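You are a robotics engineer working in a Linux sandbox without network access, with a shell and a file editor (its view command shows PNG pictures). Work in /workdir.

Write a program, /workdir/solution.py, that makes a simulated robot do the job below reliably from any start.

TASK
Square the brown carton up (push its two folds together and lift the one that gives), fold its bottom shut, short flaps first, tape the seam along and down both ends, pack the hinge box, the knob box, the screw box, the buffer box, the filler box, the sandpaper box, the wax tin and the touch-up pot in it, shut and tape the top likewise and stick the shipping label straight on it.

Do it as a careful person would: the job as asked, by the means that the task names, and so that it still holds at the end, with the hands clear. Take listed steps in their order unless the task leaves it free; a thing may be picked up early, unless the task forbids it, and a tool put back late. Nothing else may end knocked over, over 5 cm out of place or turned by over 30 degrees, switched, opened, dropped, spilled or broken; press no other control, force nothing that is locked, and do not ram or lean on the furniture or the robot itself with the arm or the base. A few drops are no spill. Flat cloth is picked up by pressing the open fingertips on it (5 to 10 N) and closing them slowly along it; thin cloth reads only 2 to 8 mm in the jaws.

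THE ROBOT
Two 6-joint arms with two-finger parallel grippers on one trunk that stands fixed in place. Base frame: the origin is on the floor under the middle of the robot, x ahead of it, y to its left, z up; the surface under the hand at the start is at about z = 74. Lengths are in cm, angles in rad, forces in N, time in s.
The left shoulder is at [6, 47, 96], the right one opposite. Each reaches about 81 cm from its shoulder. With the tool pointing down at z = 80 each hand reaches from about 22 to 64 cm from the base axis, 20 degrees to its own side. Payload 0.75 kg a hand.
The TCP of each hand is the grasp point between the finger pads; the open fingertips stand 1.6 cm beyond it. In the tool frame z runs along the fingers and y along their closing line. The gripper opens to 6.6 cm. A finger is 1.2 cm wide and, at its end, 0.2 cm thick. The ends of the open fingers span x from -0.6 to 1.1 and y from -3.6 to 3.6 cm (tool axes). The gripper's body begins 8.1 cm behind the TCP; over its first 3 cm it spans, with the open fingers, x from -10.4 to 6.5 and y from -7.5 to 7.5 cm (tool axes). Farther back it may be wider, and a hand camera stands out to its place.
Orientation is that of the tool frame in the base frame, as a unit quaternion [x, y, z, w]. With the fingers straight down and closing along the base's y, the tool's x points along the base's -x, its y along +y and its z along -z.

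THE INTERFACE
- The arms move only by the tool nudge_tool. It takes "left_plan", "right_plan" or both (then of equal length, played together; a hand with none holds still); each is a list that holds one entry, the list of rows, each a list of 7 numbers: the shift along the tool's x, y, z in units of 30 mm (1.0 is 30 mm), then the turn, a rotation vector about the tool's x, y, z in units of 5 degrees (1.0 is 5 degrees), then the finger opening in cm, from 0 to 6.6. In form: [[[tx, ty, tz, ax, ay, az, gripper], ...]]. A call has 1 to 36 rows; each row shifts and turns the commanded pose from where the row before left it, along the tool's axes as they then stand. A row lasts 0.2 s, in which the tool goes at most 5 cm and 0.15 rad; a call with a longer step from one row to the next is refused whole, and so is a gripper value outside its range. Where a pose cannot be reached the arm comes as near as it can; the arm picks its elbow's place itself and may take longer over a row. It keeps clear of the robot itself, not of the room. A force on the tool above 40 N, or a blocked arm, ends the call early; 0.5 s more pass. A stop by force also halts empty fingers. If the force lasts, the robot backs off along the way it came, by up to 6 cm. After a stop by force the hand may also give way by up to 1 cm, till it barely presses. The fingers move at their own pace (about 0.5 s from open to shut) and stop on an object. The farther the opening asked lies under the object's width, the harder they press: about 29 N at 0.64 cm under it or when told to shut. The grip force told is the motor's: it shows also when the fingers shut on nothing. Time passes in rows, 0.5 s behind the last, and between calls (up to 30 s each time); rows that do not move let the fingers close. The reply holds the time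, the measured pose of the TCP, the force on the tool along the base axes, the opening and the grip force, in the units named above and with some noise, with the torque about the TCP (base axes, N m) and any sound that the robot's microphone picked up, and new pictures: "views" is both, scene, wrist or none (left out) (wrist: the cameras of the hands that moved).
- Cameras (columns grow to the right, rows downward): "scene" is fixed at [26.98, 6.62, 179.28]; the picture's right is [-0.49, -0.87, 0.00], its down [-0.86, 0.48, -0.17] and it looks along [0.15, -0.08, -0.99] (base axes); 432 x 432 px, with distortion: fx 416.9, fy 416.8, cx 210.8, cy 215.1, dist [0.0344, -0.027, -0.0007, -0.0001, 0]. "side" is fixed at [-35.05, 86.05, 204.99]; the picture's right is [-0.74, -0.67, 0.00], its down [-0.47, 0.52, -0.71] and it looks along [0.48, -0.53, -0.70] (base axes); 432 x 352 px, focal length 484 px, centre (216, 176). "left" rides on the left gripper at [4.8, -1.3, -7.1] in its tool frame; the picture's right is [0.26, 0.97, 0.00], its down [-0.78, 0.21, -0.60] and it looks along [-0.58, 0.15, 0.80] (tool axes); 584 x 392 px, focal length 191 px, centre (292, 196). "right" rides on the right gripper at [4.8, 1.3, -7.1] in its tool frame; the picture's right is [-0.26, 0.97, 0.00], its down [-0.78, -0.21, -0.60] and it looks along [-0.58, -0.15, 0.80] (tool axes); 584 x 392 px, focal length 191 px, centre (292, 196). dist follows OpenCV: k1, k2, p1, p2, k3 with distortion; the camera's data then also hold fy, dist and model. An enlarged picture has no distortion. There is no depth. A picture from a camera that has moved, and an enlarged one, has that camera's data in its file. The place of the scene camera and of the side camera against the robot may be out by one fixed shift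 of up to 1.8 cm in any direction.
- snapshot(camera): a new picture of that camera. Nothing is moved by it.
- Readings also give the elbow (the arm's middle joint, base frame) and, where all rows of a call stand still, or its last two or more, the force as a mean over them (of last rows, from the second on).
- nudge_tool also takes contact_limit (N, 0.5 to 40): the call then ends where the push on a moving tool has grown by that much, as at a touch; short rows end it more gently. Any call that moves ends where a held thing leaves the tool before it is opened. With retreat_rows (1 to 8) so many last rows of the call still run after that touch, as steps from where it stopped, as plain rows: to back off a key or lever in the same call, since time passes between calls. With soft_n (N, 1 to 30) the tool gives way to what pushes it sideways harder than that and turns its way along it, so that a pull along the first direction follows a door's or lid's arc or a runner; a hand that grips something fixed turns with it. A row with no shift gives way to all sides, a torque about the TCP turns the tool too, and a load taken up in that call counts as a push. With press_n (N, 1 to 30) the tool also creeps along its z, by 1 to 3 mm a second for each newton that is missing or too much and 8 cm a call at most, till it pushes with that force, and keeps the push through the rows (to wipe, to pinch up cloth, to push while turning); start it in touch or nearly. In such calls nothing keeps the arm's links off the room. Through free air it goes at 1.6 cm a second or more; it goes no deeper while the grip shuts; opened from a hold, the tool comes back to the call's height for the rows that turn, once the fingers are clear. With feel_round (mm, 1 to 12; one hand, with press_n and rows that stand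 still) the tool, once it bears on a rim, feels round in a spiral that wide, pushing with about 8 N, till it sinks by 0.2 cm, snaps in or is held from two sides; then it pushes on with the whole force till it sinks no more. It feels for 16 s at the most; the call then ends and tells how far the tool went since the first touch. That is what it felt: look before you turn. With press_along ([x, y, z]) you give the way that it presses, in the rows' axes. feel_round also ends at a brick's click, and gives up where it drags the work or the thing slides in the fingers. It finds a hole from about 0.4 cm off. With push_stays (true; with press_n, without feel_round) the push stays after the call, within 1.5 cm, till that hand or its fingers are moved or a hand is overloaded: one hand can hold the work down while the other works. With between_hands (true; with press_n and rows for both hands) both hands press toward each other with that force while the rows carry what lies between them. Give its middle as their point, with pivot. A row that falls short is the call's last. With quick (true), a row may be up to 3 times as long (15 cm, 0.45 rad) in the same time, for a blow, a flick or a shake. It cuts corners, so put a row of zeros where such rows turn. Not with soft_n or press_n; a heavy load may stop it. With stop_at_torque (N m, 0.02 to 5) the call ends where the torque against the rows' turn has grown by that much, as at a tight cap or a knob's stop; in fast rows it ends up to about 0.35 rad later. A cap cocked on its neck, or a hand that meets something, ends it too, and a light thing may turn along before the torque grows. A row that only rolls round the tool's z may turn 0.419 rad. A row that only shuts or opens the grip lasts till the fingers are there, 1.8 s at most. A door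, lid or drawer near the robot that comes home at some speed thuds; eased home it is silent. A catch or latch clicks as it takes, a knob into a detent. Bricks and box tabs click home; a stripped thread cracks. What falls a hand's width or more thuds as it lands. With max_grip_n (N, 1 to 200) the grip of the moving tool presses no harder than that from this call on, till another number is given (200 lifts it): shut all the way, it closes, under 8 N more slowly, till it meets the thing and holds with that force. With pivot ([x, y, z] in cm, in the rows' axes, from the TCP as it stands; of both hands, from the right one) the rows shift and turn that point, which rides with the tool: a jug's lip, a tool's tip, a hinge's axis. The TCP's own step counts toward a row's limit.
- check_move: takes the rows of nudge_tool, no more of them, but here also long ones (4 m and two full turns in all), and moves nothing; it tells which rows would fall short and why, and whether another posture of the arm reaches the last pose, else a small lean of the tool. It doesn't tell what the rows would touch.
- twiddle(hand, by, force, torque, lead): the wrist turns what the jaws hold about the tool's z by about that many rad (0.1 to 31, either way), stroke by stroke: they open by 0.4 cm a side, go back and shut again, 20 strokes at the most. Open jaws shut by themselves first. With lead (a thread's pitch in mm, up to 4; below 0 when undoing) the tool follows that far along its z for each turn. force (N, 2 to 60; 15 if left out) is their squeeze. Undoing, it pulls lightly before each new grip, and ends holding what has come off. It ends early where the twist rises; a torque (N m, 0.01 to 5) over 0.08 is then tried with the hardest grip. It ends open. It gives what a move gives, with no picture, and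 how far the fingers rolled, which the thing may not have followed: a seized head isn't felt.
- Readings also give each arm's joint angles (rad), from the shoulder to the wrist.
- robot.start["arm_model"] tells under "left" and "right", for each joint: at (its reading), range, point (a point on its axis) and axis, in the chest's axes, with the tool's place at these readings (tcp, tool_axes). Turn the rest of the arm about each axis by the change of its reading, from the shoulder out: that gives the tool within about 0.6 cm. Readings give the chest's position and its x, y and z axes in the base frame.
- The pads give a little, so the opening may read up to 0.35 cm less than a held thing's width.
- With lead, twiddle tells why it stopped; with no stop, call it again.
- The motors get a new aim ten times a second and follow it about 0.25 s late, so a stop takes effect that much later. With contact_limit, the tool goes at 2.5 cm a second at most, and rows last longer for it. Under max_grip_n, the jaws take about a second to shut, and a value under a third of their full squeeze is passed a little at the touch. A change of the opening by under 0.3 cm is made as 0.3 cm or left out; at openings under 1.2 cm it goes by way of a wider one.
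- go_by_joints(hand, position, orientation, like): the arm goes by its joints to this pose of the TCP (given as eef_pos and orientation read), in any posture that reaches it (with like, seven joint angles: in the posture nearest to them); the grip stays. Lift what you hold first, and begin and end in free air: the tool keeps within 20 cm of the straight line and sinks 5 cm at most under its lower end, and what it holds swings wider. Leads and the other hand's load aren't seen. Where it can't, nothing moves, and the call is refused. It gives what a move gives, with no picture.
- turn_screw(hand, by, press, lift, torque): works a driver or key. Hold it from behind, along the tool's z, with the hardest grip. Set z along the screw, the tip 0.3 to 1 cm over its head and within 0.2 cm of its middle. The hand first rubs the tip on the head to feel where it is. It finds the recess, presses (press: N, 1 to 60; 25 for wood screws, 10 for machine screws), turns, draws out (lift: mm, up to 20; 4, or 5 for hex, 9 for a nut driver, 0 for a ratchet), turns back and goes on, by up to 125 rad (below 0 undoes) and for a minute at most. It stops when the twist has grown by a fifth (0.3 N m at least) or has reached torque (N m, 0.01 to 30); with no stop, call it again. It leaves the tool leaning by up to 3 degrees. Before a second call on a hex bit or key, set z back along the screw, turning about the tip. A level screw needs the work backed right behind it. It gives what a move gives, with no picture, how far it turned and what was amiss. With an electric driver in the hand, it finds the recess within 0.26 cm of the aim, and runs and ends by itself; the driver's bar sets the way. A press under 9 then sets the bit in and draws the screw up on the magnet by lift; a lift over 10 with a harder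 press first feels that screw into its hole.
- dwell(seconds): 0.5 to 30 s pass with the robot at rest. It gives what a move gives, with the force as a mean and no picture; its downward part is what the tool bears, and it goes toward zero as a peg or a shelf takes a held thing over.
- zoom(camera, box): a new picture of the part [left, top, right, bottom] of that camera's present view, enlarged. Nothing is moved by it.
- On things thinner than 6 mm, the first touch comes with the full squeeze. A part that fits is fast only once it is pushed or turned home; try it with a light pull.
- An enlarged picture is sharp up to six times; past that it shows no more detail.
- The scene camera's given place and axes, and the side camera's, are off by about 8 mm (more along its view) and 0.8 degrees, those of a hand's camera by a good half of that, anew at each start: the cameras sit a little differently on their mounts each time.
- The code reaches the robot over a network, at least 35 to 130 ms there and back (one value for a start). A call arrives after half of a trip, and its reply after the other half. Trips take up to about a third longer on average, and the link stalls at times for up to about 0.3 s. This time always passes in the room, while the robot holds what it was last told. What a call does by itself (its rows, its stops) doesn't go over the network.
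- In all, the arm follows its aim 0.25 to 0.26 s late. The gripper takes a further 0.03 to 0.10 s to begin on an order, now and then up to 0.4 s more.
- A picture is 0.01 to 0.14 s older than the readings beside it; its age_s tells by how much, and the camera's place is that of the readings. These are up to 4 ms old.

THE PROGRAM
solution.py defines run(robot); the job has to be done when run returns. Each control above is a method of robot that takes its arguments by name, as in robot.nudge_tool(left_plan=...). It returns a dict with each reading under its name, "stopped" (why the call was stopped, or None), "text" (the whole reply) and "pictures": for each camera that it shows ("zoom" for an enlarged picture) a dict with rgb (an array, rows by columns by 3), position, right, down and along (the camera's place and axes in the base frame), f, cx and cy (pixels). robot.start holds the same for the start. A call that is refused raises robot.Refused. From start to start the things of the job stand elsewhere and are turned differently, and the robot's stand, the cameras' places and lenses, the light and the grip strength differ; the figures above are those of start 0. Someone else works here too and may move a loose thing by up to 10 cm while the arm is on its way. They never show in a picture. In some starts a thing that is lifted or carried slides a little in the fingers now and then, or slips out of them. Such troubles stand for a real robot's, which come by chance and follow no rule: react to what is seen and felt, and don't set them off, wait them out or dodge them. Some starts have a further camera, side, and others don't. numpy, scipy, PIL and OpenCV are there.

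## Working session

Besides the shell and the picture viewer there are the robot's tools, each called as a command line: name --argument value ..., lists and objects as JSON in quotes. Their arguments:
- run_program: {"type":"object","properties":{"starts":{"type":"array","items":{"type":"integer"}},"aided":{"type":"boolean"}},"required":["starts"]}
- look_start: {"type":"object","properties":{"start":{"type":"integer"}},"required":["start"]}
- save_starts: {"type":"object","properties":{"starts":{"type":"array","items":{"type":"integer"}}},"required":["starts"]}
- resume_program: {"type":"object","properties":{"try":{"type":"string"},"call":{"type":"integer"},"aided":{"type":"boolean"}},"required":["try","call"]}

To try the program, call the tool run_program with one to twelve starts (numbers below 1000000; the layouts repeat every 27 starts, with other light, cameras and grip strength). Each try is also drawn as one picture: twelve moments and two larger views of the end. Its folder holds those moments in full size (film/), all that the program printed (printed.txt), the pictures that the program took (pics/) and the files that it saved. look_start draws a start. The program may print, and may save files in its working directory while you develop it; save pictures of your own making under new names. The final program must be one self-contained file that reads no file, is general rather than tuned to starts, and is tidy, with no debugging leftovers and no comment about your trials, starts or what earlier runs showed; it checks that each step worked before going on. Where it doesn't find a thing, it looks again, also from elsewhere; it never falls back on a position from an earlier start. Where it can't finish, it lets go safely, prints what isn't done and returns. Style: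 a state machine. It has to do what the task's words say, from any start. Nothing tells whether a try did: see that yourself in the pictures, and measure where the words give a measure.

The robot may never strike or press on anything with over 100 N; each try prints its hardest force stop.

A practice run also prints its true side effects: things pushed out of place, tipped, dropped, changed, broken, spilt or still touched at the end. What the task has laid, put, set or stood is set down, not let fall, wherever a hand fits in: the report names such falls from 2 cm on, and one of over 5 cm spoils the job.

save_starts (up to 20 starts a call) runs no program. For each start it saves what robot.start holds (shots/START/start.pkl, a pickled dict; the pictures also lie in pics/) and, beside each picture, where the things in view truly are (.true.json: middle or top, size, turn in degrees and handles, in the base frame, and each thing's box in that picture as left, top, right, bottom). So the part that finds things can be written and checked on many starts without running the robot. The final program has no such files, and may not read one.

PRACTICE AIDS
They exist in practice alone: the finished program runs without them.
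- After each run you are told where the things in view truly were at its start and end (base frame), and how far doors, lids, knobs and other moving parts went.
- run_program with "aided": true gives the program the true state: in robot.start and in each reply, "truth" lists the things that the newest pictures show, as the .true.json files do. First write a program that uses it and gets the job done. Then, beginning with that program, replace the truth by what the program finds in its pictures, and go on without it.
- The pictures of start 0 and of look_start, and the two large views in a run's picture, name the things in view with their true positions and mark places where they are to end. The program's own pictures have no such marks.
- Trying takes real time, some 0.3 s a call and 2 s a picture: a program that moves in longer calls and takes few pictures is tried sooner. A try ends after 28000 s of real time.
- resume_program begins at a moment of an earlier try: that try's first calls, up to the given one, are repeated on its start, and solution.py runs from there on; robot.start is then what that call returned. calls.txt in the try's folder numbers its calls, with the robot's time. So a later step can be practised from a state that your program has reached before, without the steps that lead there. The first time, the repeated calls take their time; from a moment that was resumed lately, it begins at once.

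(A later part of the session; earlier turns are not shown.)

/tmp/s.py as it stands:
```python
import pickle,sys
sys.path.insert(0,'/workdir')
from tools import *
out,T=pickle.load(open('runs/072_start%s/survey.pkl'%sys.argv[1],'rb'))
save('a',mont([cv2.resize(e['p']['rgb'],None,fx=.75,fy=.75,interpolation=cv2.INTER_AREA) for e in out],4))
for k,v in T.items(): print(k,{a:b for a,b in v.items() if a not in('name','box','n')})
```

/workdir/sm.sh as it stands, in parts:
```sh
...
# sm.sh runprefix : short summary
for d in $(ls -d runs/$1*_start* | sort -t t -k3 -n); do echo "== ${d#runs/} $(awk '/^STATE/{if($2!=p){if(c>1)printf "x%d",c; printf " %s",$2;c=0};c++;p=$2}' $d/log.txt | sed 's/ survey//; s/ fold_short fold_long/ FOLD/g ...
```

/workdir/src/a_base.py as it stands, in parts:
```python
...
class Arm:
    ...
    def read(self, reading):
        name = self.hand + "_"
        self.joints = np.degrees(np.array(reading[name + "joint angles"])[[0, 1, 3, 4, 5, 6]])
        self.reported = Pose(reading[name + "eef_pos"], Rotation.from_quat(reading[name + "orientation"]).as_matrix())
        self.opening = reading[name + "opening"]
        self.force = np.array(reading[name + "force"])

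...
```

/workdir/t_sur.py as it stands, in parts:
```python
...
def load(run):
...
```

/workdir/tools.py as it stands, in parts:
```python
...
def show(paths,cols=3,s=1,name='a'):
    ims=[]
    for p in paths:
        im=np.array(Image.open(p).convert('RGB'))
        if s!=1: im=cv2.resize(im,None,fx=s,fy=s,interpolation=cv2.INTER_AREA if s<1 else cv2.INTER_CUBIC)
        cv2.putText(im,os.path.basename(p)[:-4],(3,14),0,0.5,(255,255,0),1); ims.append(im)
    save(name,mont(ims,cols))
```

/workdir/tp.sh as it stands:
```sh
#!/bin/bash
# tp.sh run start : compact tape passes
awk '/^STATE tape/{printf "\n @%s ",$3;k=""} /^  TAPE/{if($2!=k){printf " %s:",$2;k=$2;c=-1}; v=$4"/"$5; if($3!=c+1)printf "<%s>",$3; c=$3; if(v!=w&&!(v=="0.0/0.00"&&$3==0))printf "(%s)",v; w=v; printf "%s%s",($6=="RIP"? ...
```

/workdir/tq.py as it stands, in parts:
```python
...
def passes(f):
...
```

```bash
cd /workdir; awk '/^STATE take_label/{f=1} f' runs/093_start161/log.txt | sed 's/ (the readings are.*//' | cut -c1-200 | sed -n 33,44p; grep -E "CARTON" runs/093_start161/log.txt | sed -n '$p' | cut -c1-200; grep -c . runs/093_start161/calls.txt; python3 - <<'E'
from tools import *
import json,glob
r='runs/093_start161'
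P=sorted(glob.glob(r+'/pics/*.json'))
idx=[k for k,p in enumerate(P) if 'right' in p and json.load(open(p))['position'][0]>52 and json.load(open(p))['position'][2]<100 and abs(json.load(open(p))['position'][1]+25)<8 and int(p.split('/')[-1][:3])>550]
print([P[k] for k in idx])
k=idx[0]
show([p[:-5]+'.png' for p in P[k:k+4]],2,1,'a')
E
```

```text
563 989 press_label:2382 r [36.4 -6. 86.3] e[0.3 0.1 0.3] F[1 0 -4] g2.6
564 990 press_label:2383 r [36.4 -6. 93.1] e[0.3 0.1 0.6] F[0 -1 -3] g2.6
565 995 find_laid_label:2392 l [23.7 -4.4 93.6] e[0. 0.1 -0.6] F[0 -2 3] g6.6
TROUBLE press_label 566 the label is not on the carton [2384, 2396]
STATE recover 567 t 995
568 997 unhand:2419 l [23.8 -4.3 93.4] e[0.1 0.2 -0.8] F[-1 -2 3] g6.6 r [36.6 -5.9 93.5] e[0.4 0.2 1. ] F[6 9 2] g3.8
569 1002 park:1588 l [27.8 32.7 110.2] e[-0.2 -0.3 0.2] F[4 -2 2] g6.6
570 1005 park:1588 r [28.2 -32.9 109.8] e[0.2 0.1 -0.2] F[5 4 2] g6.6
STATE assess 570 t 1005
571 1007 measure_carton:1675 l [28.5 -0.6 103.9] e[0.2 0.3 -0.4] F[-3 6 -3] g6.6
573 1010 measure_carton:1675 l [26.1 6.6 99.1] e[0.2 0.2 -0.2] F[2 -6 2] g6.6
575 1012 measure_carton:1675 r [34.9 -19.2 108.3] e[0.1 0. -0.1] F[-5 -4 -3] g6.6
  CARTON assess upright 8 m0.62 [37.8 -8.4 58.9] err [0.5 -0.4 -0. ] yaw -1 tilt 90 wall [89.3]/90 flaps [89.8, 89.8, 89.5, 90.1] / [85. 84. 104. 86.] 8.9s
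750
['runs/093_start161/pics/586_right.json', 'runs/093_start161/pics/643_right.json']
```

View /workdir/v/a.png

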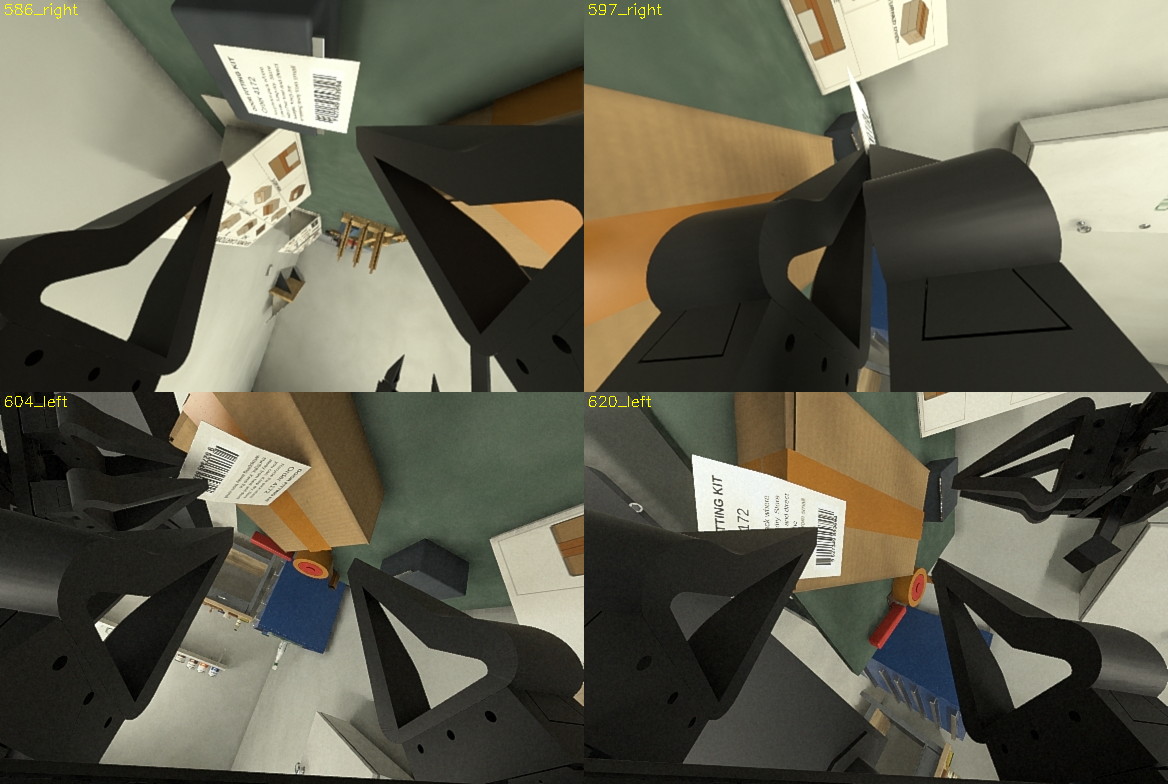

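```bash
cd /workdir; grep -E "^STATE|TROUBLE|PLAN (pick_opt|plan_sett|plan_drag)|SEE buf|SEARCH" runs/093_start139/log.txt | cut -c1-150 | awk '/STATE turn_over/{f=1} f' | grep -vE "pick_options (hinge|knob|screw|filler|sand|wax|touch)" | head -24; python3 tq.py 093 2>&1 | cut -c1-170 | head -50
```

```text
STATE turn_over 262 t 451
STATE pack 290 t 511
STATE pack 312 t 550
STATE pack 330 t 587
  PLAN pick_options buffer box [39. 25.] 0 1.1s
STATE pack 342 t 618
  PLAN pick_options buffer box [39. 25.] 0 1.1s
STATE pack 354 t 646
  PLAN pick_options buffer box [39. 25.] 0 1.0s
TROUBLE pack 361 stopped in row 4 (left hand): the held thing left the tool; the commanded pose is now the measured one [2300, 1933]
STATE recover 362 t 664
STATE assess 367 t 676
STATE pack 375 t 685
  PLAN pick_options buffer box [39. 25.] 0 0.9s
STATE pack 396 t 726
  PLAN pick_options buffer box [39. 25.] 0 0.8s
STATE pack 413 t 758
  PLAN pick_options buffer box [39. 25.] 0 1.0s
STATE pack 429 t 790
  PLAN pick_options buffer box [39. 25.] 0 1.0s
  PLAN pick_options buffer box [39. 25.] 0 1.0s
  PLAN plan_setting_aside buffer box -inf None [39. 25.] -> None 1.0s
  PLAN plan_dragging buffer box -3.52 left [33.37 19.64 77.78] 0.2s
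TROUBLE pack 429 the buffer box is out of reach [2299, 1875]
135 121 33 =16  N x -0.1 (-0.7) y-13.8 sw1| S x 0.0 (-0.1) z1.40 e0.0 F5 sw-4| F x -0.1 (+0.3) y13.2 sw-6|
135 470 34 =16  N x 0.1 (-0.9) y-13.6 sw-1| S x 0.2 (-0.3) z1.42 e-0.1 F5 sw-10| F x -0.2 (+0.7) y13.5 sw-8|
139 153 37 =17  N x 0.2 (-1.0) y-13.9 sw-1| S x 0.4 (-0.4) z1.50 e-0.3 F2 sw-7| F x 0.3 (+1.0) y13.3 sw-8|
141 134 53 =15  N x -0.9 (-0.5) y-13.8 sw-3| S x 1.0 (-0.1) z1.38 e-0.6 F1 sw-8| F x -1.4 (+0.5) y13.3 sw-15|
141 280 41 =16  N x -0.8 (-0.3) y-13.9 sw-2| S x 0.1 (+0.0) z1.40 e-0.4 F3 sw-4| F x -0.3 (+0.6) y13.3 sw-10|
141 607 50 =13  N x -0.7 (-0.6) y-13.8 sw-2| S x -0.1 (-0.2) z1.55 e-0.7 F-2 sw-6| F x -0.3 (+0.6) y13.3 sw-7|
141 751 38 =16  N x -0.5 (-0.3) y-13.7 sw2| S x -0.3 (+0.2) z1.52 e-0.8 F2 sw-1| F x -0.4 (+0.8) y13.2 sw-1|
142 125 36 =14  N x -0.4 (-1.0) y-13.8 sw-2| S x 0.4 (-0.5) z1.58 e-0.3 F1 sw-9| F x 0.4 (-0.1) y13.5 sw-10|
142 238 41 =14  N x -0.0 (-0.8) y-13.9 sw-1| S x -0.1 (-1.1) z1.57 e-0.2 F3 sw-10| F x -0.6 (+0.1) y13.3 sw-11|
142 362 38 =15  N x -0.2 (-0.8) y-13.8 sw1| S x 0.3 (-0.3) z1.57 e-0.3 F3 sw-2| F x 0.3 (+0.3) y13.0 sw-4|
142 664 35 =17  N x -0.5 (-0.8) y-13.7 sw1| S x 0.3 (-0.4) z1.48 e-0.4 F0 sw-9| F x 0.1 (+0.5) y13.3 sw-8|
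144 129 33 =17  N x -0.4 (-0.4) y-13.8 sw2| S x -0.1 (-0.1) z1.42 e-0.2 F2 sw-0| F x -0.2 (+0.6) y13.2 sw-0|
144 418 35 =17  N x -0.3 (-0.6) y-13.7 sw2| S x 0.0 (+0.0) z1.40 e-0.1 F5 sw-2| F x 0.1 (+0.3) y13.3 sw-3|
145 136 30 =17  N x 0.2 (-1.2) y-13.9 sw0| S x 0.4 (-0.4) z1.38 e0.4 F4 sw-0| F x 0.1 (+0.4) y13.2 sw-2|
145 480 40 =14  N x -0.1 (-0.7) y-13.6 sw-2| S x 0.1 (-0.2) z1.43 e-0.5 F0 sw-9| F x -0.2 (+0.5) y13.3 sw-9|
145 604 31 =17  N x -0.4 (-0.3) y-13.5 sw2| S x 0.0 (-0.0) z1.48 e-0.1 F4 sw-2| F x 0.3 (+0.1) y13.4 sw-2|
148 137 35 =15  N x 0.0 (-1.0) y-13.7 sw0| S x 0.2 (-0.3) z1.35 e0.2 F4 sw-6| F x -0.1 (+0.5) y13.6 sw-8|
148 251 32 =5  N x 0.8 (-1.6) y-13.7 sw5| S x -1.7 (+1.1) z-2.84 e-0.0 F2 sw-25|
148 365 10 =0  N x -5.5 (+1.9) y-14.1 sw-56|
148 436 16 =0  N x -10.8 (+3.9) y-0.3 sw-56| S x -6.3 (+3.8) z1.45 e1.4 F3 sw-56|
150 125 34 =17  N x -0.0 (-0.9) y-13.8 sw-1| S x 0.2 (-0.2) z1.39 e-0.1 F3 sw-2| F x 0.3 (-0.1) y13.3 sw-10|
153 159 35 =16  N x 0.5 (-1.2) y-13.8 sw-1| S x 0.3 (-0.7) z1.40 e0.1 F7 sw-16| F x -0.0 (+0.5) y13.3 sw-13|
153 477 42 =14  N x 0.2 (-0.9) y-13.6 sw-2| S x -0.1 (-0.2) z1.44 e0.3 F5 sw-13| F x -0.2 (+0.6) y13.6 sw-14|
153 604 40 =15  N x -0.3 (-0.9) y-13.6 sw-0| S x -0.0 (-0.6) z1.40 e0.4 F4 sw-15| F x 0.2 (+0.2) y13.9 sw-16|
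153 728 36 =16  N x 0.1 (-2.0) y-13.3 sw-5| S x -0.0 (-0.0) z1.46 e0.4 F5 sw-16| F x -0.3 (+0.5) y13.6 sw-16|
155 133 35 =17  N x 0.2 (-1.0) y-13.9 sw-2| S x 0.1 (-0.2) z1.47 e-0.2 F2 sw-8| F x -0.9 (+1.0) y13.3 sw-10|
155 429 33 =17  N x -0.2 (-0.5) y-13.8 sw0| S x -0.2 (+0.1) z1.44 e-0.1 F5 sw-8| F x -0.3 (+0.7) y13.4 sw-7|
158 116 35 =16  N x -0.4 (-0.6) y-13.8 sw1| S x -0.1 (-0.0) z1.44 e-0.2 F3 sw-2| F x 0.2 (+0.3) y13.2 sw-3|
158 429 37 =17  N x -0.3 (-0.7) y-13.6 sw1| S x -0.0 (-0.2) z1.44 e-0.2 F2 sw-6| F x 0.1 (+0.4) y13.3 sw-5|
161 105 35 =16  N x -0.1 (-0.7) y-13.9 sw0| S x -0.1 (+0.0) z1.47 e-0.3 F2 sw0| F x -0.4 (+0.6) y13.2 sw-3|
161 437 31 =17  N x 0.2 (-1.0) y-13.5 sw3| S x -0.2 (+0.0) z1.48 e0.2 F8 sw-6| F x -0.3 (+1.0) y13.2 sw-4|
```

```bash
cd /workdir; ./tp.sh 093 148 1 | cut -c1-400; grep -E "TAPE |^[0-9]+ [0-9]+ (tape|lay|seek|tear|make_way)|TROUBLE|STATE|GUN" runs/093_start148/log.txt | awk '/STATE tape/{n++} n==2' | grep -v "^[0-9]* [0-9]* \(lay\|seek\)" | sed 's/ (the readings are.*//' | cut -c1-190 | head -40
```

```text
 @137  N:*[-0.5,-13.7,-4.3,s0]-[0.1,-13.7,-3.1,s0]-[0.3,-13.7,-2.0,s-0]*[0.3,-13.7,-1.1,s0] S:*[1.0,-13.2,0.7,s1]--[0.4,-10.3,1.3,s1]*-*-[0.3,-6.6,1.3,s1]*-*--[-0.0,-1.4,1.4,s2]-[-0.2,-0.5,1.3,s2]<11>(0.0/0.40)-[-0.1,-1.4,1.4,s1]<11>(1.0/0.30)-[0.9,-1.0,1.3,s1]<11>(-1.0/0.30)-[-1.4,-1.2,1.4,s0]<13>(0.0/0.00)*-*-*-[0.0,5.9,1.4,s0]*-*-*[-0.2,10.3,1.4,s-6] F:*[-0.4,13.5,-2.0,s-8]-[0.4,13.5,-2.9,s-7]*
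 @251  N:-[0.2,-13.6,-4.9,s3]<0>(0.0/0.40)-[0.8,-13.8,-5.8,s2]<0>(1.0/0.30)-[2.3,-13.9,-5.9,s3]<0>(-1.0/0.30)-[0.3,-13.5,-5.7,s4](0.0/0.00)-[1.1,-13.8,-4.7,s4]-[1.1,-13.7,-3.9,s4]-[0.9,-13.8,-2.9,s4]<2>(0.0/0.40)*[1.3,-13.7,-4.2,s5]*[1.2,-13.9,-3.5,s5] S:*[1.1,-13.7,-2.6,s4]-*--[0.2,-13.7,-3.7,s5]-[0.4,-13.6,-3.7,s5]<4>(0.0/0.40)-[0.0,-13.6,-4.0,s5]<4>(1.0/0.30)-[1.2,-13.6,-3.6,s6]<4>(-1.0/0.30)-[
 @365  N:-[-13.8,-8.6,-2.7,s-22]<0>(0.0/0.40)-[-11.7,-10.7,1.1,s-36]<0>(1.0/0.30)-[-8.4,-13.7,-0.1,s-46]<0>(-1.0/0.30)-[-5.2,-16.1,-2.6,s-50](0.0/0.00)-[-2.8,-16.1,0.9,s-50]-[-2.6,-15.9,-0.4,s-51]-[-2.8,-15.9,-0.4,s-55]<2>(0.0/0.40)-[-1.2,-16.5,2.7,s-55]<2>(1.0/0.30)-[-0.7,-16.7,0.9,s-56]<2>(-1.0/0.30)-[-1.9,-16.5,0.5,s-56] TROUBLE  TROUBLE  TROUBLE 
 @436  N:-[-16.8,4.0,-6.1,s-18]<0>(0.0/0.40)-[-16.0,3.2,-3.1,s-34]<0>(1.0/0.30)-[-12.9,1.1,1.0,s-51]<0>(-1.0/0.30)-[-11.6,-1.2,-1.3,s-56](0.0/0.00)-[-9.8,-2.1,-1.4,s-56]-[-9.3,-1.7,0.7,s-56]-[-7.4,-1.5,1.6,s-56]<2>(0.0/0.40)-[-7.5,0.3,1.5,s-56]<2>(1.0/0.30)-[-6.6,-0.1,1.5,s-56]<2>(-1.0/0.30)-[-8.9,0.2,1.4,s-56] S:-[-6.6,-2.6,1.5,s-56]-[-6.3,-2.5,1.5,s-56]-[-6.1,-2.7,1.4,s-56]<1>(0.0/0.40)-[-6.4,-1
STATE tape 251 t 462
253 473 tape:2176 r [44.7 -13.7 120.1] e[-0.1 0. -0.2] F[-6 -6 -11] g2.2 G24 T[0.07 0.12 -0.01]
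  GUN m0.84 [0.22 -0.03 6. -3.75]
255 477 tape:2179 l [29.4 -4.2 102.6] e[-0.1 -0.1 -0. ] F[-3 8 -3] g6.6
256 480 tape:2180 l [29.9 -4.7 93.2] e[0.3 -0.5 2.3] F[-4 0 21] g6.6
257 482 tape:2181 r [56.3 -23.9 108.4] e[-0. -0.4 -0.4] F[-1 0 -2] g2.2 G24 T[-0.13 0.03 0.08]
  TAPE N 0 0.0 0.00 - 0 . 0.2,-13.6,-4.9,s3 trim [0.34 0.09 0.52] seat [-0.3 -0.4 3. -2.25] m0.79 est [-1.23 -12.22 -2.29]
  TAPE N 0 0.0 0.40 - 0 . 0.8,-13.8,-5.8,s2 trim [0.36 0.09 0.55] seat [-0.22 -0.5 2. -0.75] m0.79 est [-1. -11.81 -2.93]
  TAPE N 0 1.0 0.30 - 0 . 2.3,-13.9,-5.9,s3 trim [0.43 0.09 0.54] seat [-0.19 -0.5 3.25 -0.75] m0.79 est [0.68 -12.07 -2.99]
  TAPE N 0 -1.0 0.30 - 0 . 0.3,-13.5,-5.7,s4 trim [0.44 0.09 0.5 ] seat [-0.15 -0.5 4. -0.75] m0.78 est [-1.2 -12.05 -2.96]
  TAPE N 1 0.0 0.00 - 0 . 1.1,-13.8,-4.7,s4 trim [0.41 0.09 0.49] seat [-0.22 -0.45 4. -2.75] m0.77 est [-0.41 -12.09 -1.57]
  TAPE N 2 0.0 0.00 - 0 . 1.1,-13.7,-3.9,s4 trim [0.48 0.09 0.53] seat [-0.15 -0.4 4. -2.75] m0.77 est [-0.7 -12.01 -0.76]
  TAPE N 3 0.0 0.00 - 0 . 0.9,-13.8,-2.9,s4 trim [0.49 0.09 0.54] seat [-0.07 -0.4 3.5 -3.25] m0.79 est [-0.78 -11.94 0.36]
  TAPE N 2 0.0 0.40 RIP 1 . 1.3,-13.7,-4.2,s5 trim [0.52 0.09 0.57] seat [-0.15 -0.45 4.75 -0.75] m0.77 est [-0.24 -11.99 -0.98]
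  TAPE N 3 0.0 0.40 RIP 2 . 1.2,-13.9,-3.5,s5 trim [0.52 0.09 0.59] seat [-0.19 -0.5 5. -1.25] m0.75 est [-0.43 -11.93 0.11]
277 503 tape:2183 r [53.2 -20.5 112.8] e[0.1 -0.3 -0.5] F[0 1 -8] g2.2 G24 T[0.12 -0.16 -0.06]
  TAPE S 0 0.0 0.00 RIP 3 . 1.1,-13.7,-2.6,s4 trim [0.43 1.11 0.11] seat [-0.04 -0.43 4. -4.25] m0.80 est [-0.77 -11.42 0.73]
  TAPE S 1 0.0 0.00 - 3 . . trim [0.5 1.52 0.11] seat [-0.11 -0.45 4. -2.25] m0.78 est [-0.51 -11.11 0.45]
  TAPE S 2 0.0 0.00 RIP 4 . . trim [0.54 2.2 0.11] seat [-0.41 -0.45 4.75 -1.75] m0.74 est [-0.13 -10.85 0.49]
  TAPE S 3 0.0 0.00 - 4 . . trim [0.62 2.2 0.11] seat [-0.34 -0.2 5.75 2. ] m0.76 est [-0.07 -10.95 -0.28]
  TAPE S 4 0.0 0.00 - 4 . 0.2,-13.7,-3.7,s5 trim [0.64 2.2 0.11] seat [-0.34 -0.1 5.25 4. ] m0.74 est [-0.37 -10.64 -0.52]
  TAPE S 5 0.0 0.00 - 4 . 0.4,-13.6,-3.7,s5 trim [0.58 2.2 0.11] seat [-0.41 -0.1 4.75 5. ] m0.73 est [-0.27 -10.25 -0.5 ]
  TAPE S 4 0.0 0.40 - 4 . 0.0,-13.6,-4.0,s5 trim [0.63 2.2 0.11] seat [-0.22 0.02 4.75 5.5 ] m0.74 est [-0.41 -10.53 -0.88]
  TAPE S 4 1.0 0.30 - 4 . 1.2,-13.6,-3.6,s6 trim [0.63 2.2 0.11] seat [-0.04 0.02 5.75 6.5 ] m0.76 est [1.07 -10.94 -0.73]
  TAPE S 4 -1.0 0.30 - 4 . -1.2,-13.6,-3.7,s6 trim [0.68 2.2 0.11] seat [-0.15 0.02 5.75 6.5 ] m0.76 est [-1.26 -10.88 -0.85]
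  TAPE S 6 0.0 0.00 - 4 . -0.6,-13.5,-3.3,s5 trim [0.63 2.2 0.11] seat [0.15 0.12 4.75 8.5 ] m0.76 est [-0.45 -10.72 -0.81]
  TAPE S 7 0.0 0.00 - 4 . -0.6,-13.8,-3.1,s2 trim [0.61 2.2 0.11] seat [-0.22 0.12 2.25 8.5 ] m0.71 est [-1.01 -10.06 -0.07]
  TAPE S 8 0.0 0.00 - 4 . -0.8,-13.8,-3.0,s-10 trim [0.47 2.2 0.11] seat [0.83 0.62 -9.75 12.5 ] m0.79 est [-4.02 -10.88 -0.62]
  TAPE S 7 0.0 0.40 - 4 . -0.5,-14.0,-3.5,s-16 trim [0.36 2.2 0.11] seat [1.13 0.85 -15.75 15.5 ] m0.78 est [-2.73 -11.42 -1.34]
  TAPE S 7 1.0 0.30 - 4 . 0.1,-14.0,-3.4,s-23 trim [0.21 2.2 0.11] seat [2.25 1.15 -23.25 13.5 ] m0.73 est [-1.68 -10.92 -1.84]
  TAPE S 7 -1.0 0.30 - 4 . 0.2,-13.9,-2.4,s-25 trim [0.11 2.2 0.11] seat [1.99 1.18 -25.25 14. ] m0.72 est [-2.33 -10.8 -0.74]
  TAPE S 9 0.0 0.00 - 4 . . trim [-0.01 2.2 0.11] seat [2.66 1.68 -27.75 14. ] m0.78 est [-0.73 -9.82 -0.94]
  TAPE S 10 0.0 0.00 RIP 5 . . trim [-0.13 2.2 0.11] seat [2.66 1.88 -27.75 15.5 ] m0.80 est [-0.07 -9.62 -0.35]
  TAPE S 11 0.0 0.00 - 5 . . trim [-0.13 2.2 0.11] seat [2.96 2.18 -32.75 17.5 ] m0.86 est [-1.64 -9.67 -0.21]
315 539 make_way:2186 l [35.6 -1.7 96.5] e[0.1 0. 0.1] F[-9 8 -2] g6.6 heard: snap
316 541 make_way:2187 l [35.7 -2.5 93.2] e[0.2 -0.7 2.6] F[6 -6 22] g6.6
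  TAPE S 12 0.0 0.00 - 5 . -5.7,-13.6,-1.8,s-25 trim [-0.08 2.2 0.11] seat [2.96 1.48 -24.75 7.25] m0.86 est [2.19 -2.87 -0.18]
  TAPE S 13 0.0 0.00 - 5 . -7.8,-13.6,-1.3,s-26 trim [0.03 2.2 0.11] seat [2.96 1.5 -25.75 7.25] m0.86 est [-0.15 -3.09 -0.06]
  TAPE S 12 0.0 0.40 - 5 . -7.8,-13.6,-1.9,s-23 trim [0.1 2.2 0.11] seat [2.96 1.5 -22.75 9.25] m0.84 est [0.84 -3.82 -0.48]
  TAPE S 12 1.0 0.30 - 5 . -7.7,-13.5,-1.8,s-26 trim [0.12 2.2 0.11] seat [2.96 1.45 -26.25 11.75] m0.84 est [-0.11 -4.65 -0.49]
```

```bash
cd /workdir; awk '/STATE tape/{n++} n==1' runs/093_start148/log.txt | tail -32 | grep -vE "measure_carton" | sed 's/ (the readings are.*//' | cut -c1-170; python3 - <<'E'
from tools import *
r='runs/093_start148'
F=sorted(glob.glob(r+'/film/*')); print([f.split('/')[-1] for f in F])
E
```

```text
  TAPE F 3 0.0 0.00 - 15 . -0.6,13.7,-5.6,s-8 trim [0.01 -0.17 1.13] seat [0.97 -0.03 -8. -9. ] m0.82 est [0.55 13.91 -5.27]
221 390 tear_off:1782 r [16.9 8.2 104.9] e[-0.1 0.2 -1. ] F[-2 13 -4] g2.4 G24 T[0.15 0.08 -0.14]
222 392 tear_off:1782 r [18.3 7. 106.5] e[-0.1 0.2 -0.9] F[-1 12 -4] g2.4 G24 T[0.15 0.09 -0.14]
223 393 tear_off:1782 r [20.1 6. 107.6] e[-0.1 0.2 -0.9] F[-1 8 -4] g2.3 G24 T[0.16 0.06 -0.12]
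224 394 tear_off:1782 r [21.9 4.9 108.6] e[-0.2 0.2 -0.8] F[-1 12 -3] g2.3 G24 T[0.11 0.01 -0.18]
225 396 tear_off:1782 r [24. 3.8 109.1] e[-0.2 0.3 -0.8] F[0 10 -3] g2.3 G24 T[0.15 0.05 -0.12]
226 398 tape:2198 r [21.4 5.5 116.1] e[-0.4 0.4 -0.7] F[0 -1 -9] g2.3 G24 T[0.29 0. 0.08] heard: snap
227 401 tape:2199 l [32.6 14.1 104.8] e[-0. -0.1 0.2] F[7 -5 2] g6.6 r [30.5 -1.7 118.2] e[-0.1 0.2 -0.9] F[3 9 0] g2.3 G24 T[-0.07 0.09 -0.06]
STATE return_gun 227 t 401
228 406 park:1588 l [27.9 33. 110. ] e[-0.1 0. 0. ] F[5 -3 4] g6.6
230 416 return_gun:2206 r [40.7 -58.8 91. ] e[-0.2 -0. -0.7] F[1 0 -2] g2.2 G24
231 421 return_gun:2207 r [40.8 -58.6 74.4] e[-0.2 0.2 -0.3] F[1 -2 5] g2.2 G24
232 423 return_gun:2209 r [40.7 -58.5 74.4] e[-0.2 0.2 -0.4] F[1 0 0] g5.0
233 425 return_gun:2212 r [41. -58.7 87.3] e[0. 0.1 -0.5] F[0 1 -4] g5.0
  SEE tape gun True m0.93 moved 1.5 err [-0.6 0.4] 1
STATE check_seam 234 t 425
  CARTON check_seam bottom up 4 m0.85 [34.9 -8.6 50. ] err [-0.3 -0.4 -0. ] yaw 0 tilt 90 wall [88.4]/88 flaps [104.7, 104.6, 90.6, 90.7] / [90. 90. 96. 101.] 0.3s
STATE fetch_gun 242 t 438
  PLAN plan_gun_grip off 0 0.0s
243 447 fetch_gun:2155 r [42. -57.7 87.4] e[-0.2 0.2 -0.4] F[1 0 3] g5.0
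  SEE tape gun True m0.95 moved 0.1 err [-0.5 0.4] 1
245 450 fetch_gun:2160 r [42.4 -57.6 80.7] e[0.2 0.3 -0.1] F[1 -1 3] g5.0
246 451 settle:387 r [42.1 -58. 80.5] e[-0.1 -0. -0.3] F[0 0 2] g5.0
247 452 settle:387 r [42.2 -58.1 80.7] e[-0.1 -0.1 -0.1] F[5 -2 -5] g5.0
248 454 fetch_gun:2162 r [42.2 -57.7 74.6] e[0. 0.2 -0.2] F[1 -1 2] g5.0
249 457 fetch_gun:2163 r [42.2 -57.8 74.5] e[-0.1 0.2 -0.3] F[-2 0 4] g2.2
250 461 fetch_gun:2169 r [38. -58.6 92.3] e[-0.3 0.1 -0.5] F[1 0 -9] g2.2 G13
251 462 fetch_gun:2170 r [38. -58.7 92.3] e[-0.2 -0. -0.4] F[1 -1 -9] g2.2 G24
['00_0s.png', '01_41s.png', '02_90s.png', '03_135s.png', '04_199s.png', '05_288s.png', '06_447s.png', '07_626s.png', '08_722s.png', '09_849s.png', '10_909s.png', '11_949s.png']
```

```bash
cd /workdir; python3 - <<'E'
from t_sur import *
f=open('runs/093_start148/views.pkl','rb')
while 1:
    try: tag,n,V,more,T=pickle.load(f)
    except EOFError: break
    if tag=='carton' and 235<n<400: print(tag,n,T['brown carton'],{k[13:]:v['now'] for k,v in T.items() if 'now' in v})
    if tag=='gun' and 130<n<400: print(tag,n,T['brown carton']['centre'],T['brown carton']['n'],T['brown carton']['tilt'],T['red tape gun']['centre'])
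from tools import *
r='runs/093_start148'
P=sorted(glob.glob(r+'/pics/*_right.png'))
C=[(p,np.array(json.load(open(p[:-4]+'.json'))['position'])) for p in P]
k=[i for i,(p,c) in enumerate(C) if c[1]<-50]; print([(C[i][0][-13:-10]) for i in k])
E
```

```text
gun 140 [29.2, -14.8, 87.6] 140 90 [45.4, -16.6, 115.8]
carton 242 {'name': 'brown carton', 'centre': [29.3, -14.6, 87.6], 'size': [24.0, 10.1, 0.4], 'yaw': -40.0, 'tilt': 90, 'foot_top_z': [82.6, 92.7], 'n': 242} {'back bottom flap': 90.7, 'back wall': 91.6, 'front bottom flap': 90.6, 'left bottom flap': 104.6, 'left wall': 88.4, 'back top flap': 0.0, 'left top flap': -0.0, 'front top flap': -0.1, 'right wall': 88.6, 'right bottom flap': 104.7, 'right top flap': -0.0}
gun 254 [29.3, -14.6, 87.6] 254 90 [45.5, -15.9, 115.1]
carton 348 {'name': 'brown carton', 'centre': [31.4, -3.6, 87.6], 'size': [24.0, 10.1, 0.4], 'yaw': -4.0, 'tilt': 83, 'foot_top_z': [82.5, 92.6], 'n': 348} {'back bottom flap': 90.7, 'back wall': 91.6, 'front bottom flap': 90.4, 'left bottom flap': 104.1, 'left wall': 88.4, 'back top flap': 0.0, 'left top flap': -0.0, 'front top flap': -0.1, 'right wall': 88.6, 'right bottom flap': 105.1, 'right top flap': 0.1}
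carton 356 {'name': 'brown carton', 'centre': [31.4, -3.6, 87.6], 'size': [24.0, 10.1, 0.4], 'yaw': -4.0, 'tilt': 83, 'foot_top_z': [82.5, 92.6], 'n': 356} {'back bottom flap': 90.7, 'back wall': 91.6, 'front bottom flap': 90.4, 'left bottom flap': 104.1, 'left wall': 88.4, 'back top flap': 0.0, 'left top flap': -0.0, 'front top flap': -0.1, 'right wall': 88.6, 'right bottom flap': 105.1, 'right top flap': 0.1}
gun 368 [31.4, -3.6, 87.6] 367 83 [42.7, 0.3, 112.6]
['158', '271', '282', '378', '401', '462', '476', '548']
```

```bash
cd /workdir; python3 - <<'E'
from tools import *
r='runs/093_start148'
P=[p for p in sorted(glob.glob(r+'/pics/*_right.png')) if 283<int(p[-13:-10])<330]
show([P[i] for i in (0,1,8,11,14,20)],3,.75,'a')
E
python3 - <<'E'
import re
L=open('/workdir/runs/093_start148/log.txt').read().split('\n')
n=0
for l in L:
    if l.startswith('STATE tape'): n+=1
    if n in(1,2) and re.match(r'\d+ \d+ (lay|seek)',l):
        k=int(l.split()[0])
        if k in(144,145,147,149,151,153,154,155,157,258,259,261,263,265,267,275,278,279,281,283): print(l[:150])
E
```

```text
144 317 lay:1763 r [55. -23. 104.6] e[0.2 -0.3 -0.8] F[12 2 -3] g2.2 G24 T[-0.05 0.04 0.09]
145 319 lay:1768 r [53.1 -21.3 105. ] e[0.7 -1. -0.6] F[13 -1 -2] g2.2 G24 T[-0.39 -0.4 0.16] heard: rip
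147 320 lay:1768 r [53.1 -21.3 106.2] e[0.6 -1. -0.7] F[14 0 -1] g2.2 G24 T[-0.37 -0.33 0.1 ]
149 322 lay:1768 r [53.2 -21.4 107.4] e[0.5 -1. -0.5] F[14 0 -2] g2.2 G24 T[-0.32 -0.38 0.01]
151 324 lay:1768 r [53.3 -21.4 108.3] e[0.6 -1.1 -0.6] F[14 0 -1] g2.2 G24 T[-0.28 -0.37 0.04] heard: rip
154 327 lay:1763 r [51.8 -19. 112. ] e[0.3 -0.2 -0.9] F[11 4 1] g2.2 G24 T[-0.07 0.1 0.08]
155 328 lay:1768 r [51.6 -19.5 111. ] e[0.2 -0.5 0.2] F[12 3 4] g2.2 G24 T[-0.19 0.08 0.11] heard: rip
157 330 lay:1768 r [50.3 -18.6 111.5] e[0. -0.2 0.5] F[9 4 4] g2.2 G24 T[0.03 0.36 0.08]
258 483 lay:1763 r [54.8 -23.1 105.2] e[0.1 -0.3 -0.5] F[14 3 -2] g2.2 G23 T[-0.1 0.06 0.08]
259 485 lay:1768 r [53. -21.6 105.3] e[0.7 -1.1 -0.4] F[13 -1 -2] g2.2 G24 T[-0.44 -0.54 0.06]
261 487 seek:1748 r [52.5 -21. 105.1] e[0.7 -1. -0.3] F[13 -1 -2] g2.3 G24 T[-0.46 -0.45 0.09]
263 489 seek:1748 r [53.4 -20.4 105.1] e[0.7 -1.1 -0.3] F[14 -1 -2] g2.3 G24 T[-0.5 -0.38 0.15]
265 491 seek:1748 r [52.1 -21.9 105.2] e[0.6 -1. -0.2] F[14 0 -1] g2.3 G24 T[-0.48 -0.42 0.14]
267 493 lay:1768 r [53.3 -21.5 106. ] e[0.7 -1. -0.3] F[14 0 -2] g2.2 G24 T[-0.38 -0.36 0.13]
275 500 lay:1768 r [52.7 -21.2 108.1] e[0.7 -1.2 -0.3] F[15 0 0] g2.3 G24 T[-0.55 -0.49 0.12] heard: rip
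278 504 lay:1763 r [51.8 -20.1 112.6] e[0.3 -0.9 0.2] F[13 1 4] g2.2 G24 T[-0.44 -0.28 0.04]
279 505 lay:1768 r [51.4 -19.9 109.6] e[0.6 -1. -0.3] F[13 0 -1] g2.2 G24 T[-0.59 -0.34 0.08] heard: rip
281 507 lay:1768 r [50.6 -19.1 109.7] e[0.7 -1.2 -0.3] F[13 1 0] g2.3 G24 T[-0.63 -0.7 0.01]
283 509 lay:1768 r [50. -18.6 109.6] e[1.2 -1.6 -0.3] F[14 0 0] g2.4 G24 T[-1.05 -0.93 -0.06] heard: ripTraceback (most recent call last):
  File "<stdin>", line 4, in <module>
IndexError: list index out of range
```

View /workdir/v/a.png

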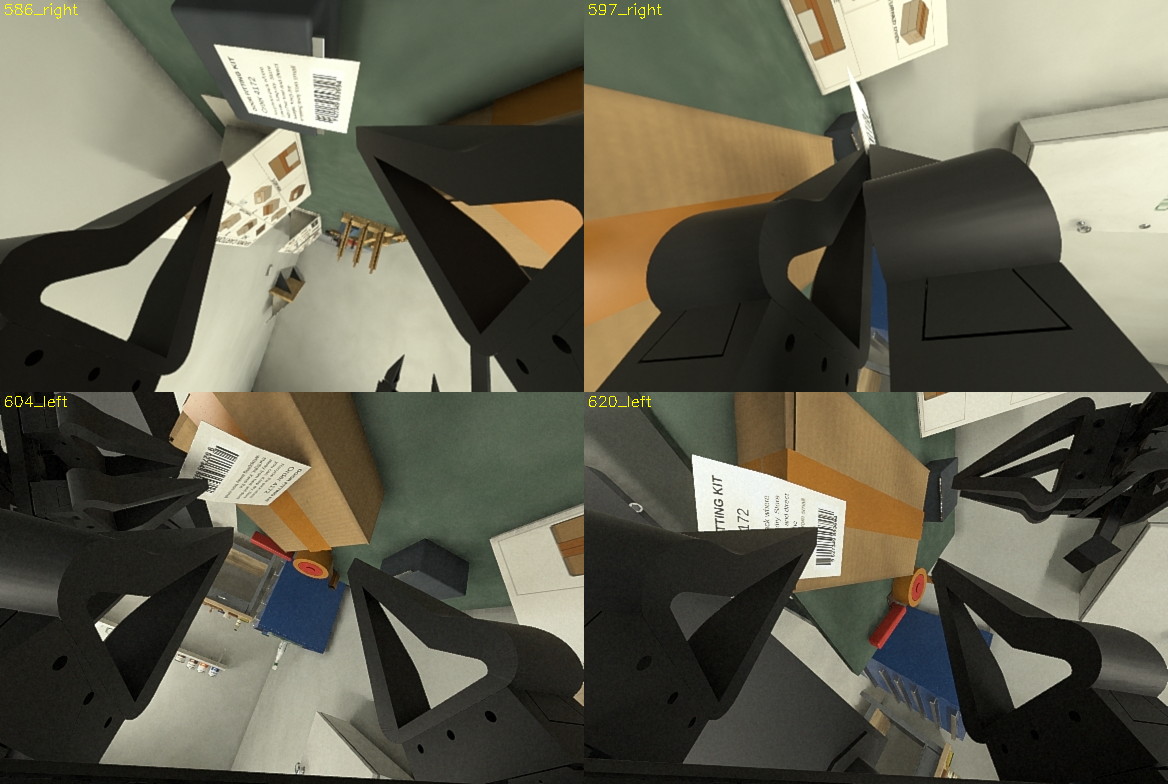

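```bash
cd /workdir; python3 - <<'E'
from tools import *
r='runs/093_start148'
P=[p for p in sorted(glob.glob(r+'/pics/*_right.png')) if 283<int(p[-13:-10])<375]
print([p[-13:-10] for p in P])
Q=[p for p in sorted(glob.glob(r+'/pics/*_right.png')) if 158<int(p[-13:-10])<200]
print([p[-13:-10] for p in Q])
show([Q[1],Q[4],Q[5],P[1],P[5],P[7]],3,.75,'a')
E
```

```text
['293', '299', '301', '303', '305', '307', '309', '311', '314', '316', '320', '322', '324', '326', '328', '330', '332', '334', '336', '338', '340', '342', '344', '347', '349', '351', '353', '355', '359', '361', '363', '365', '367']
['171', '177', '179', '182', '184', '188', '190', '192', '194', '196', '198']
```

View /workdir/v/a.png

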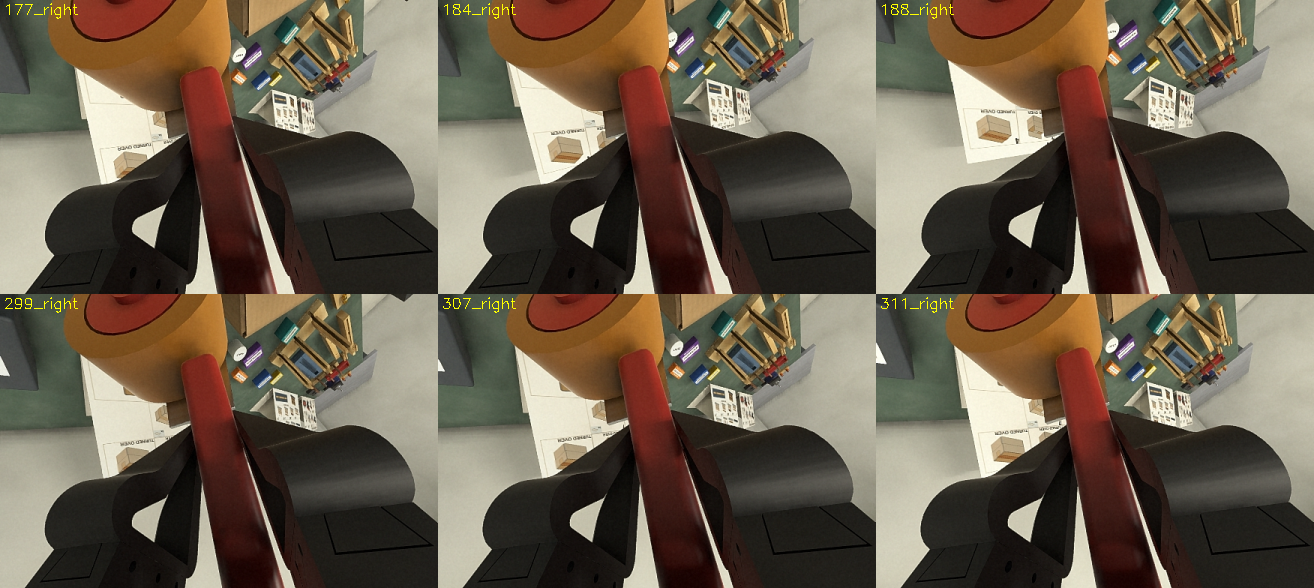

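```bash
cd /workdir; cat tq.py | head -30 | cut -c1-250; python3 - <<'E'
import sys,glob
sys.argv=['x','none']
exec(open('/workdir/tq.py').read().split("if __name__")[0])
for f in sorted(glob.glob('/workdir/runs/093_*/log.txt')):
    for p in passes(f):
        rows=p[1] if isinstance(p,tuple) else p
        print(type(p),len(p)); print(rows[0] if len(rows) else 0); break
    break
E
```

```text
import re,sys,glob,numpy as np
np.set_printoptions(precision=1,suppress=True,linewidth=200)
def passes(f):
    P=[]; last=None
    for l in open(f):
        if l.startswith('STATE tape'): P.append(dict(n=l.split()[2],rows=[],gun=''))
        m=re.match(r'\d+ \d+ \w+:\d+ +r \[([^]]*)\] e\[([^]]*)\] F\[([^]]*)\]',l)
        if m: last=[np.array(m[k].split(),float) for k in(1,2,3)]
        if l.startswith('  GUN') and P: P[-1]['gun']=l.strip()
        if l.startswith('  TAPE'):
            w=l.split(); b=[np.array(x.split(),float) for x in re.findall(r'\[([^]]*)\]',l)]
            P[-1]['rows'].append(dict(st=w[1],cm=float(w[2]),aside=float(w[3]),deeper=float(w[4]),rip=w[5]=='RIP',n=int(w[6]),true=None if w[8]=='.' else np.array(w[8].split(',')[:3],float),trim=b[0],seat=b[1],est=b[2],e=last[1],F=last[2],m=float(re.
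    return P
if __name__=='__main__':
  for f in sorted(glob.glob('runs/%s_*/log.txt'%sys.argv[1])):
    for p in passes(f):
        o=''
        for st in 'NSF':
            R=[r for r in p['rows'] if r['st']==st]; T=[r for r in R if r['true'] is not None and r['deeper']==0]
            if T: o+=' %s x %.1f (%+.1f) '%(st,np.mean([r['true'][0] for r in T]),np.mean([r['est'][0]-r['true'][0] for r in T]))+('z%.2f e%.1f F%.0f'%(np.mean([r['true'][2] for r in T[1:]]),np.mean([r['e'][2] for r in T[1:]]),np.mean([r['F'][2] for 
        print(f[14:17],p['n'],len(p['rows']),'=%d'%p['rows'][-1]['n'] if p['rows'] else '',o)
<class 'dict'> 3Traceback (most recent call last):
  File "<stdin>", line 7, in <module>
KeyError: 0
```

```bash
cd /workdir; python3 - <<'E'
from tq import *
print('N: per press: cm/deeper rip  (est y - true y, est z - true z, true z, |e_xy|)')
for f in sorted(glob.glob('runs/093_*/log.txt')):
    for p in passes(f):
        if f[14:17]=='148' and int(p['n'])>300: continue
        R=[r for r in p['rows'] if r['st']=='N' and r['true'] is not None and r['aside']==0][:5]
        S=[r for r in p['rows'] if r['st']=='S'][:1]
        print(f[14:17],p['n'],' '.join('%g%s%s(%.1f,%.1f|%.1f,%.1f)'%(r['cm'],'d' if r['deeper'] else '','*' if r['rip'] else '-',*(r['est']-r['true'])[1:],r['true'][2],np.hypot(*r['e'][:2])) for r in R[:2]+R[-1:]+S))
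E
```

```text
N: per press: cm/deeper rip  (est y - true y, est z - true z, true z, |e_xy|)
135 121 0*(0.6,0.3|-3.4,1.4) 1-(0.4,0.2|-2.5,1.2) 3-(0.3,0.3|-0.6,1.3) 0*(0.1,-0.1|1.3,0.2)
135 470 0*(0.1,0.3|-3.4,1.4) 1-(0.1,0.5|-2.7,1.4) 3*(0.0,0.2|-0.8,1.3) 0*(-0.3,-0.2|0.9,0.4)
139 153 0*(1.0,0.6|-3.6,1.3) 1-(1.1,0.7|-2.9,1.1) 3*(0.5,0.2|-0.7,1.2) 0*(0.2,-0.2|1.3,0.1)
141 134 0-(1.8,-0.1|-3.0,0.7) 0d-(2.1,0.3|-3.3,1.1) 0d-(2.1,0.3|-3.3,1.1) 0-(1.8,-0.2|0.6,0.4)
141 280 0-(1.4,0.1|-3.3,1.3) 0d*(1.5,0.3|-3.4,1.7) 3d-(1.1,0.0|-0.4,1.7) 0-(0.8,-0.4|0.8,0.5)
141 607 0-(1.1,-0.1|-3.0,1.1) 0d*(1.1,-0.1|-3.4,1.3) 3d-(0.8,-0.2|-0.3,1.3) 0-(0.5,-0.5|0.9,0.3)
141 751 0*(0.9,0.6|-3.4,1.5) 1-(0.8,0.4|-2.7,1.3) 3-(1.0,0.4|-0.6,1.4) 0*(0.8,0.1|0.8,0.6)
142 125 0-(0.9,0.5|-3.6,1.3) 0d*(1.8,1.2|-4.2,1.4) 3d-(1.0,0.8|-1.5,1.4) 0-(0.7,0.3|0.1,0.7)
142 238 0*(0.7,0.6|-3.7,1.5) 1-(0.3,0.5|-3.0,1.4) 2d-(0.5,0.6|-2.2,1.7) 0*(0.6,0.6|1.4,0.5)
142 362 0*(0.8,0.6|-3.8,1.3) 1*(0.6,0.7|-3.2,1.3) 3-(0.9,0.9|-1.1,1.4) 0*(0.3,0.0|1.3,0.5)
142 664 0-(0.9,0.9|-3.8,1.1) 0d*(1.0,0.7|-4.4,1.0) 3d*(0.8,0.6|-1.5,1.3) 0*(0.7,0.2|1.4,0.4)
144 129 0*(0.0,-0.2|-3.3,1.7) 1-(0.2,-0.1|-2.4,1.6) 3-(0.1,-0.2|-0.3,1.6) 0*(-0.0,-0.2|1.4,0.4)
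144 418 0*(0.1,0.4|-3.3,1.6) 1-(0.2,0.4|-2.8,1.5) 3*(0.3,0.4|-0.9,1.6) 0*(-0.2,-0.1|1.4,0.2)
145 136 0*(1.3,1.1|-4.2,1.3) 1*(1.4,1.1|-3.1,1.3) 3*(1.2,1.0|-0.9,1.4) 0*(1.2,0.7|1.4,0.2)
145 480 0*(0.4,0.2|-3.2,1.4) 1-(0.1,-0.1|-2.6,1.1) 2d*(0.2,-0.1|-1.5,1.2) 0-(-0.1,-0.3|0.9,0.4)
145 604 0*(0.3,0.5|-3.6,1.3) 1-(-0.0,0.3|-2.8,1.4) 3*(0.1,0.3|-0.6,1.4) 0*(-0.2,0.1|1.4,0.3)
148 137 0*(1.2,1.0|-4.3,1.2) 1-(1.4,1.2|-3.1,1.2) 3*(1.3,1.2|-1.1,1.3) 0*(1.2,0.7|0.7,0.5)
148 251 0-(1.4,2.6|-4.9,1.3) 0d-(2.0,2.9|-5.8,1.2) 3-(1.9,3.3|-2.9,1.3) 0*(2.3,3.3|-2.6,1.2)
150 125 0*(0.7,0.6|-3.9,1.4) 1*(0.9,0.6|-2.8,1.2) 3-(0.6,0.4|-0.8,1.4) 0*(0.4,0.2|0.9,0.4)
153 159 0*(-0.3,0.3|-3.9,1.1) 1*(-0.2,0.3|-3.2,1.3) 3*(-0.3,0.2|-1.0,1.1) 0*(-0.5,-0.0|1.5,0.2)
153 477 0*(0.2,0.4|-3.4,1.4) 1-(0.0,0.2|-2.7,1.3) 3*(0.1,0.5|-0.7,1.3) 0*(-0.6,-0.1|1.3,0.5)
153 604 0-(0.3,1.2|-4.1,1.1) 0d*(0.3,1.3|-4.5,1.5) 3d*(-0.3,0.8|-1.4,1.7) 0*(-0.7,0.3|-0.8,0.6)
153 728 0-(-0.3,0.4|-3.6,1.3) 0d*(-0.1,0.2|-3.9,1.5) 3d*(-0.2,0.2|-0.8,1.6) 0-(-0.4,-0.1|-0.6,0.6)
155 133 0*(1.1,0.3|-3.5,1.1) 1-(1.1,0.3|-2.8,1.0) 2d*(1.0,0.2|-1.7,1.4) 0-(0.8,0.2|0.3,0.3)
155 429 0*(0.5,0.5|-3.6,1.2) 1-(0.5,0.5|-2.8,1.0) 3-(0.6,0.4|-0.9,1.0) 0*(0.3,0.1|1.3,0.2)
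158 116 0*(0.7,0.5|-3.7,1.2) 1-(1.0,0.8|-3.0,1.2) 3-(0.8,0.6|-1.2,1.2) 0*(0.3,0.2|1.4,0.4)
158 429 0*(0.5,0.7|-3.7,0.9) 1*(0.4,0.7|-3.1,0.9) 3*(0.4,0.5|-1.3,1.1) 0*(0.0,0.4|0.9,0.4)
161 105 0*(1.1,0.6|-3.7,1.3) 1-(0.8,0.4|-2.8,1.3) 3*(0.9,0.6|-0.6,1.4) 0*(0.9,0.3|0.7,0.4)
161 437 0*(0.6,1.9|-3.9,1.5) 1-(0.6,1.6|-3.8,1.3) 3*(0.3,1.2|-1.6,1.4) 0*(0.2,1.2|1.4,0.4)
```

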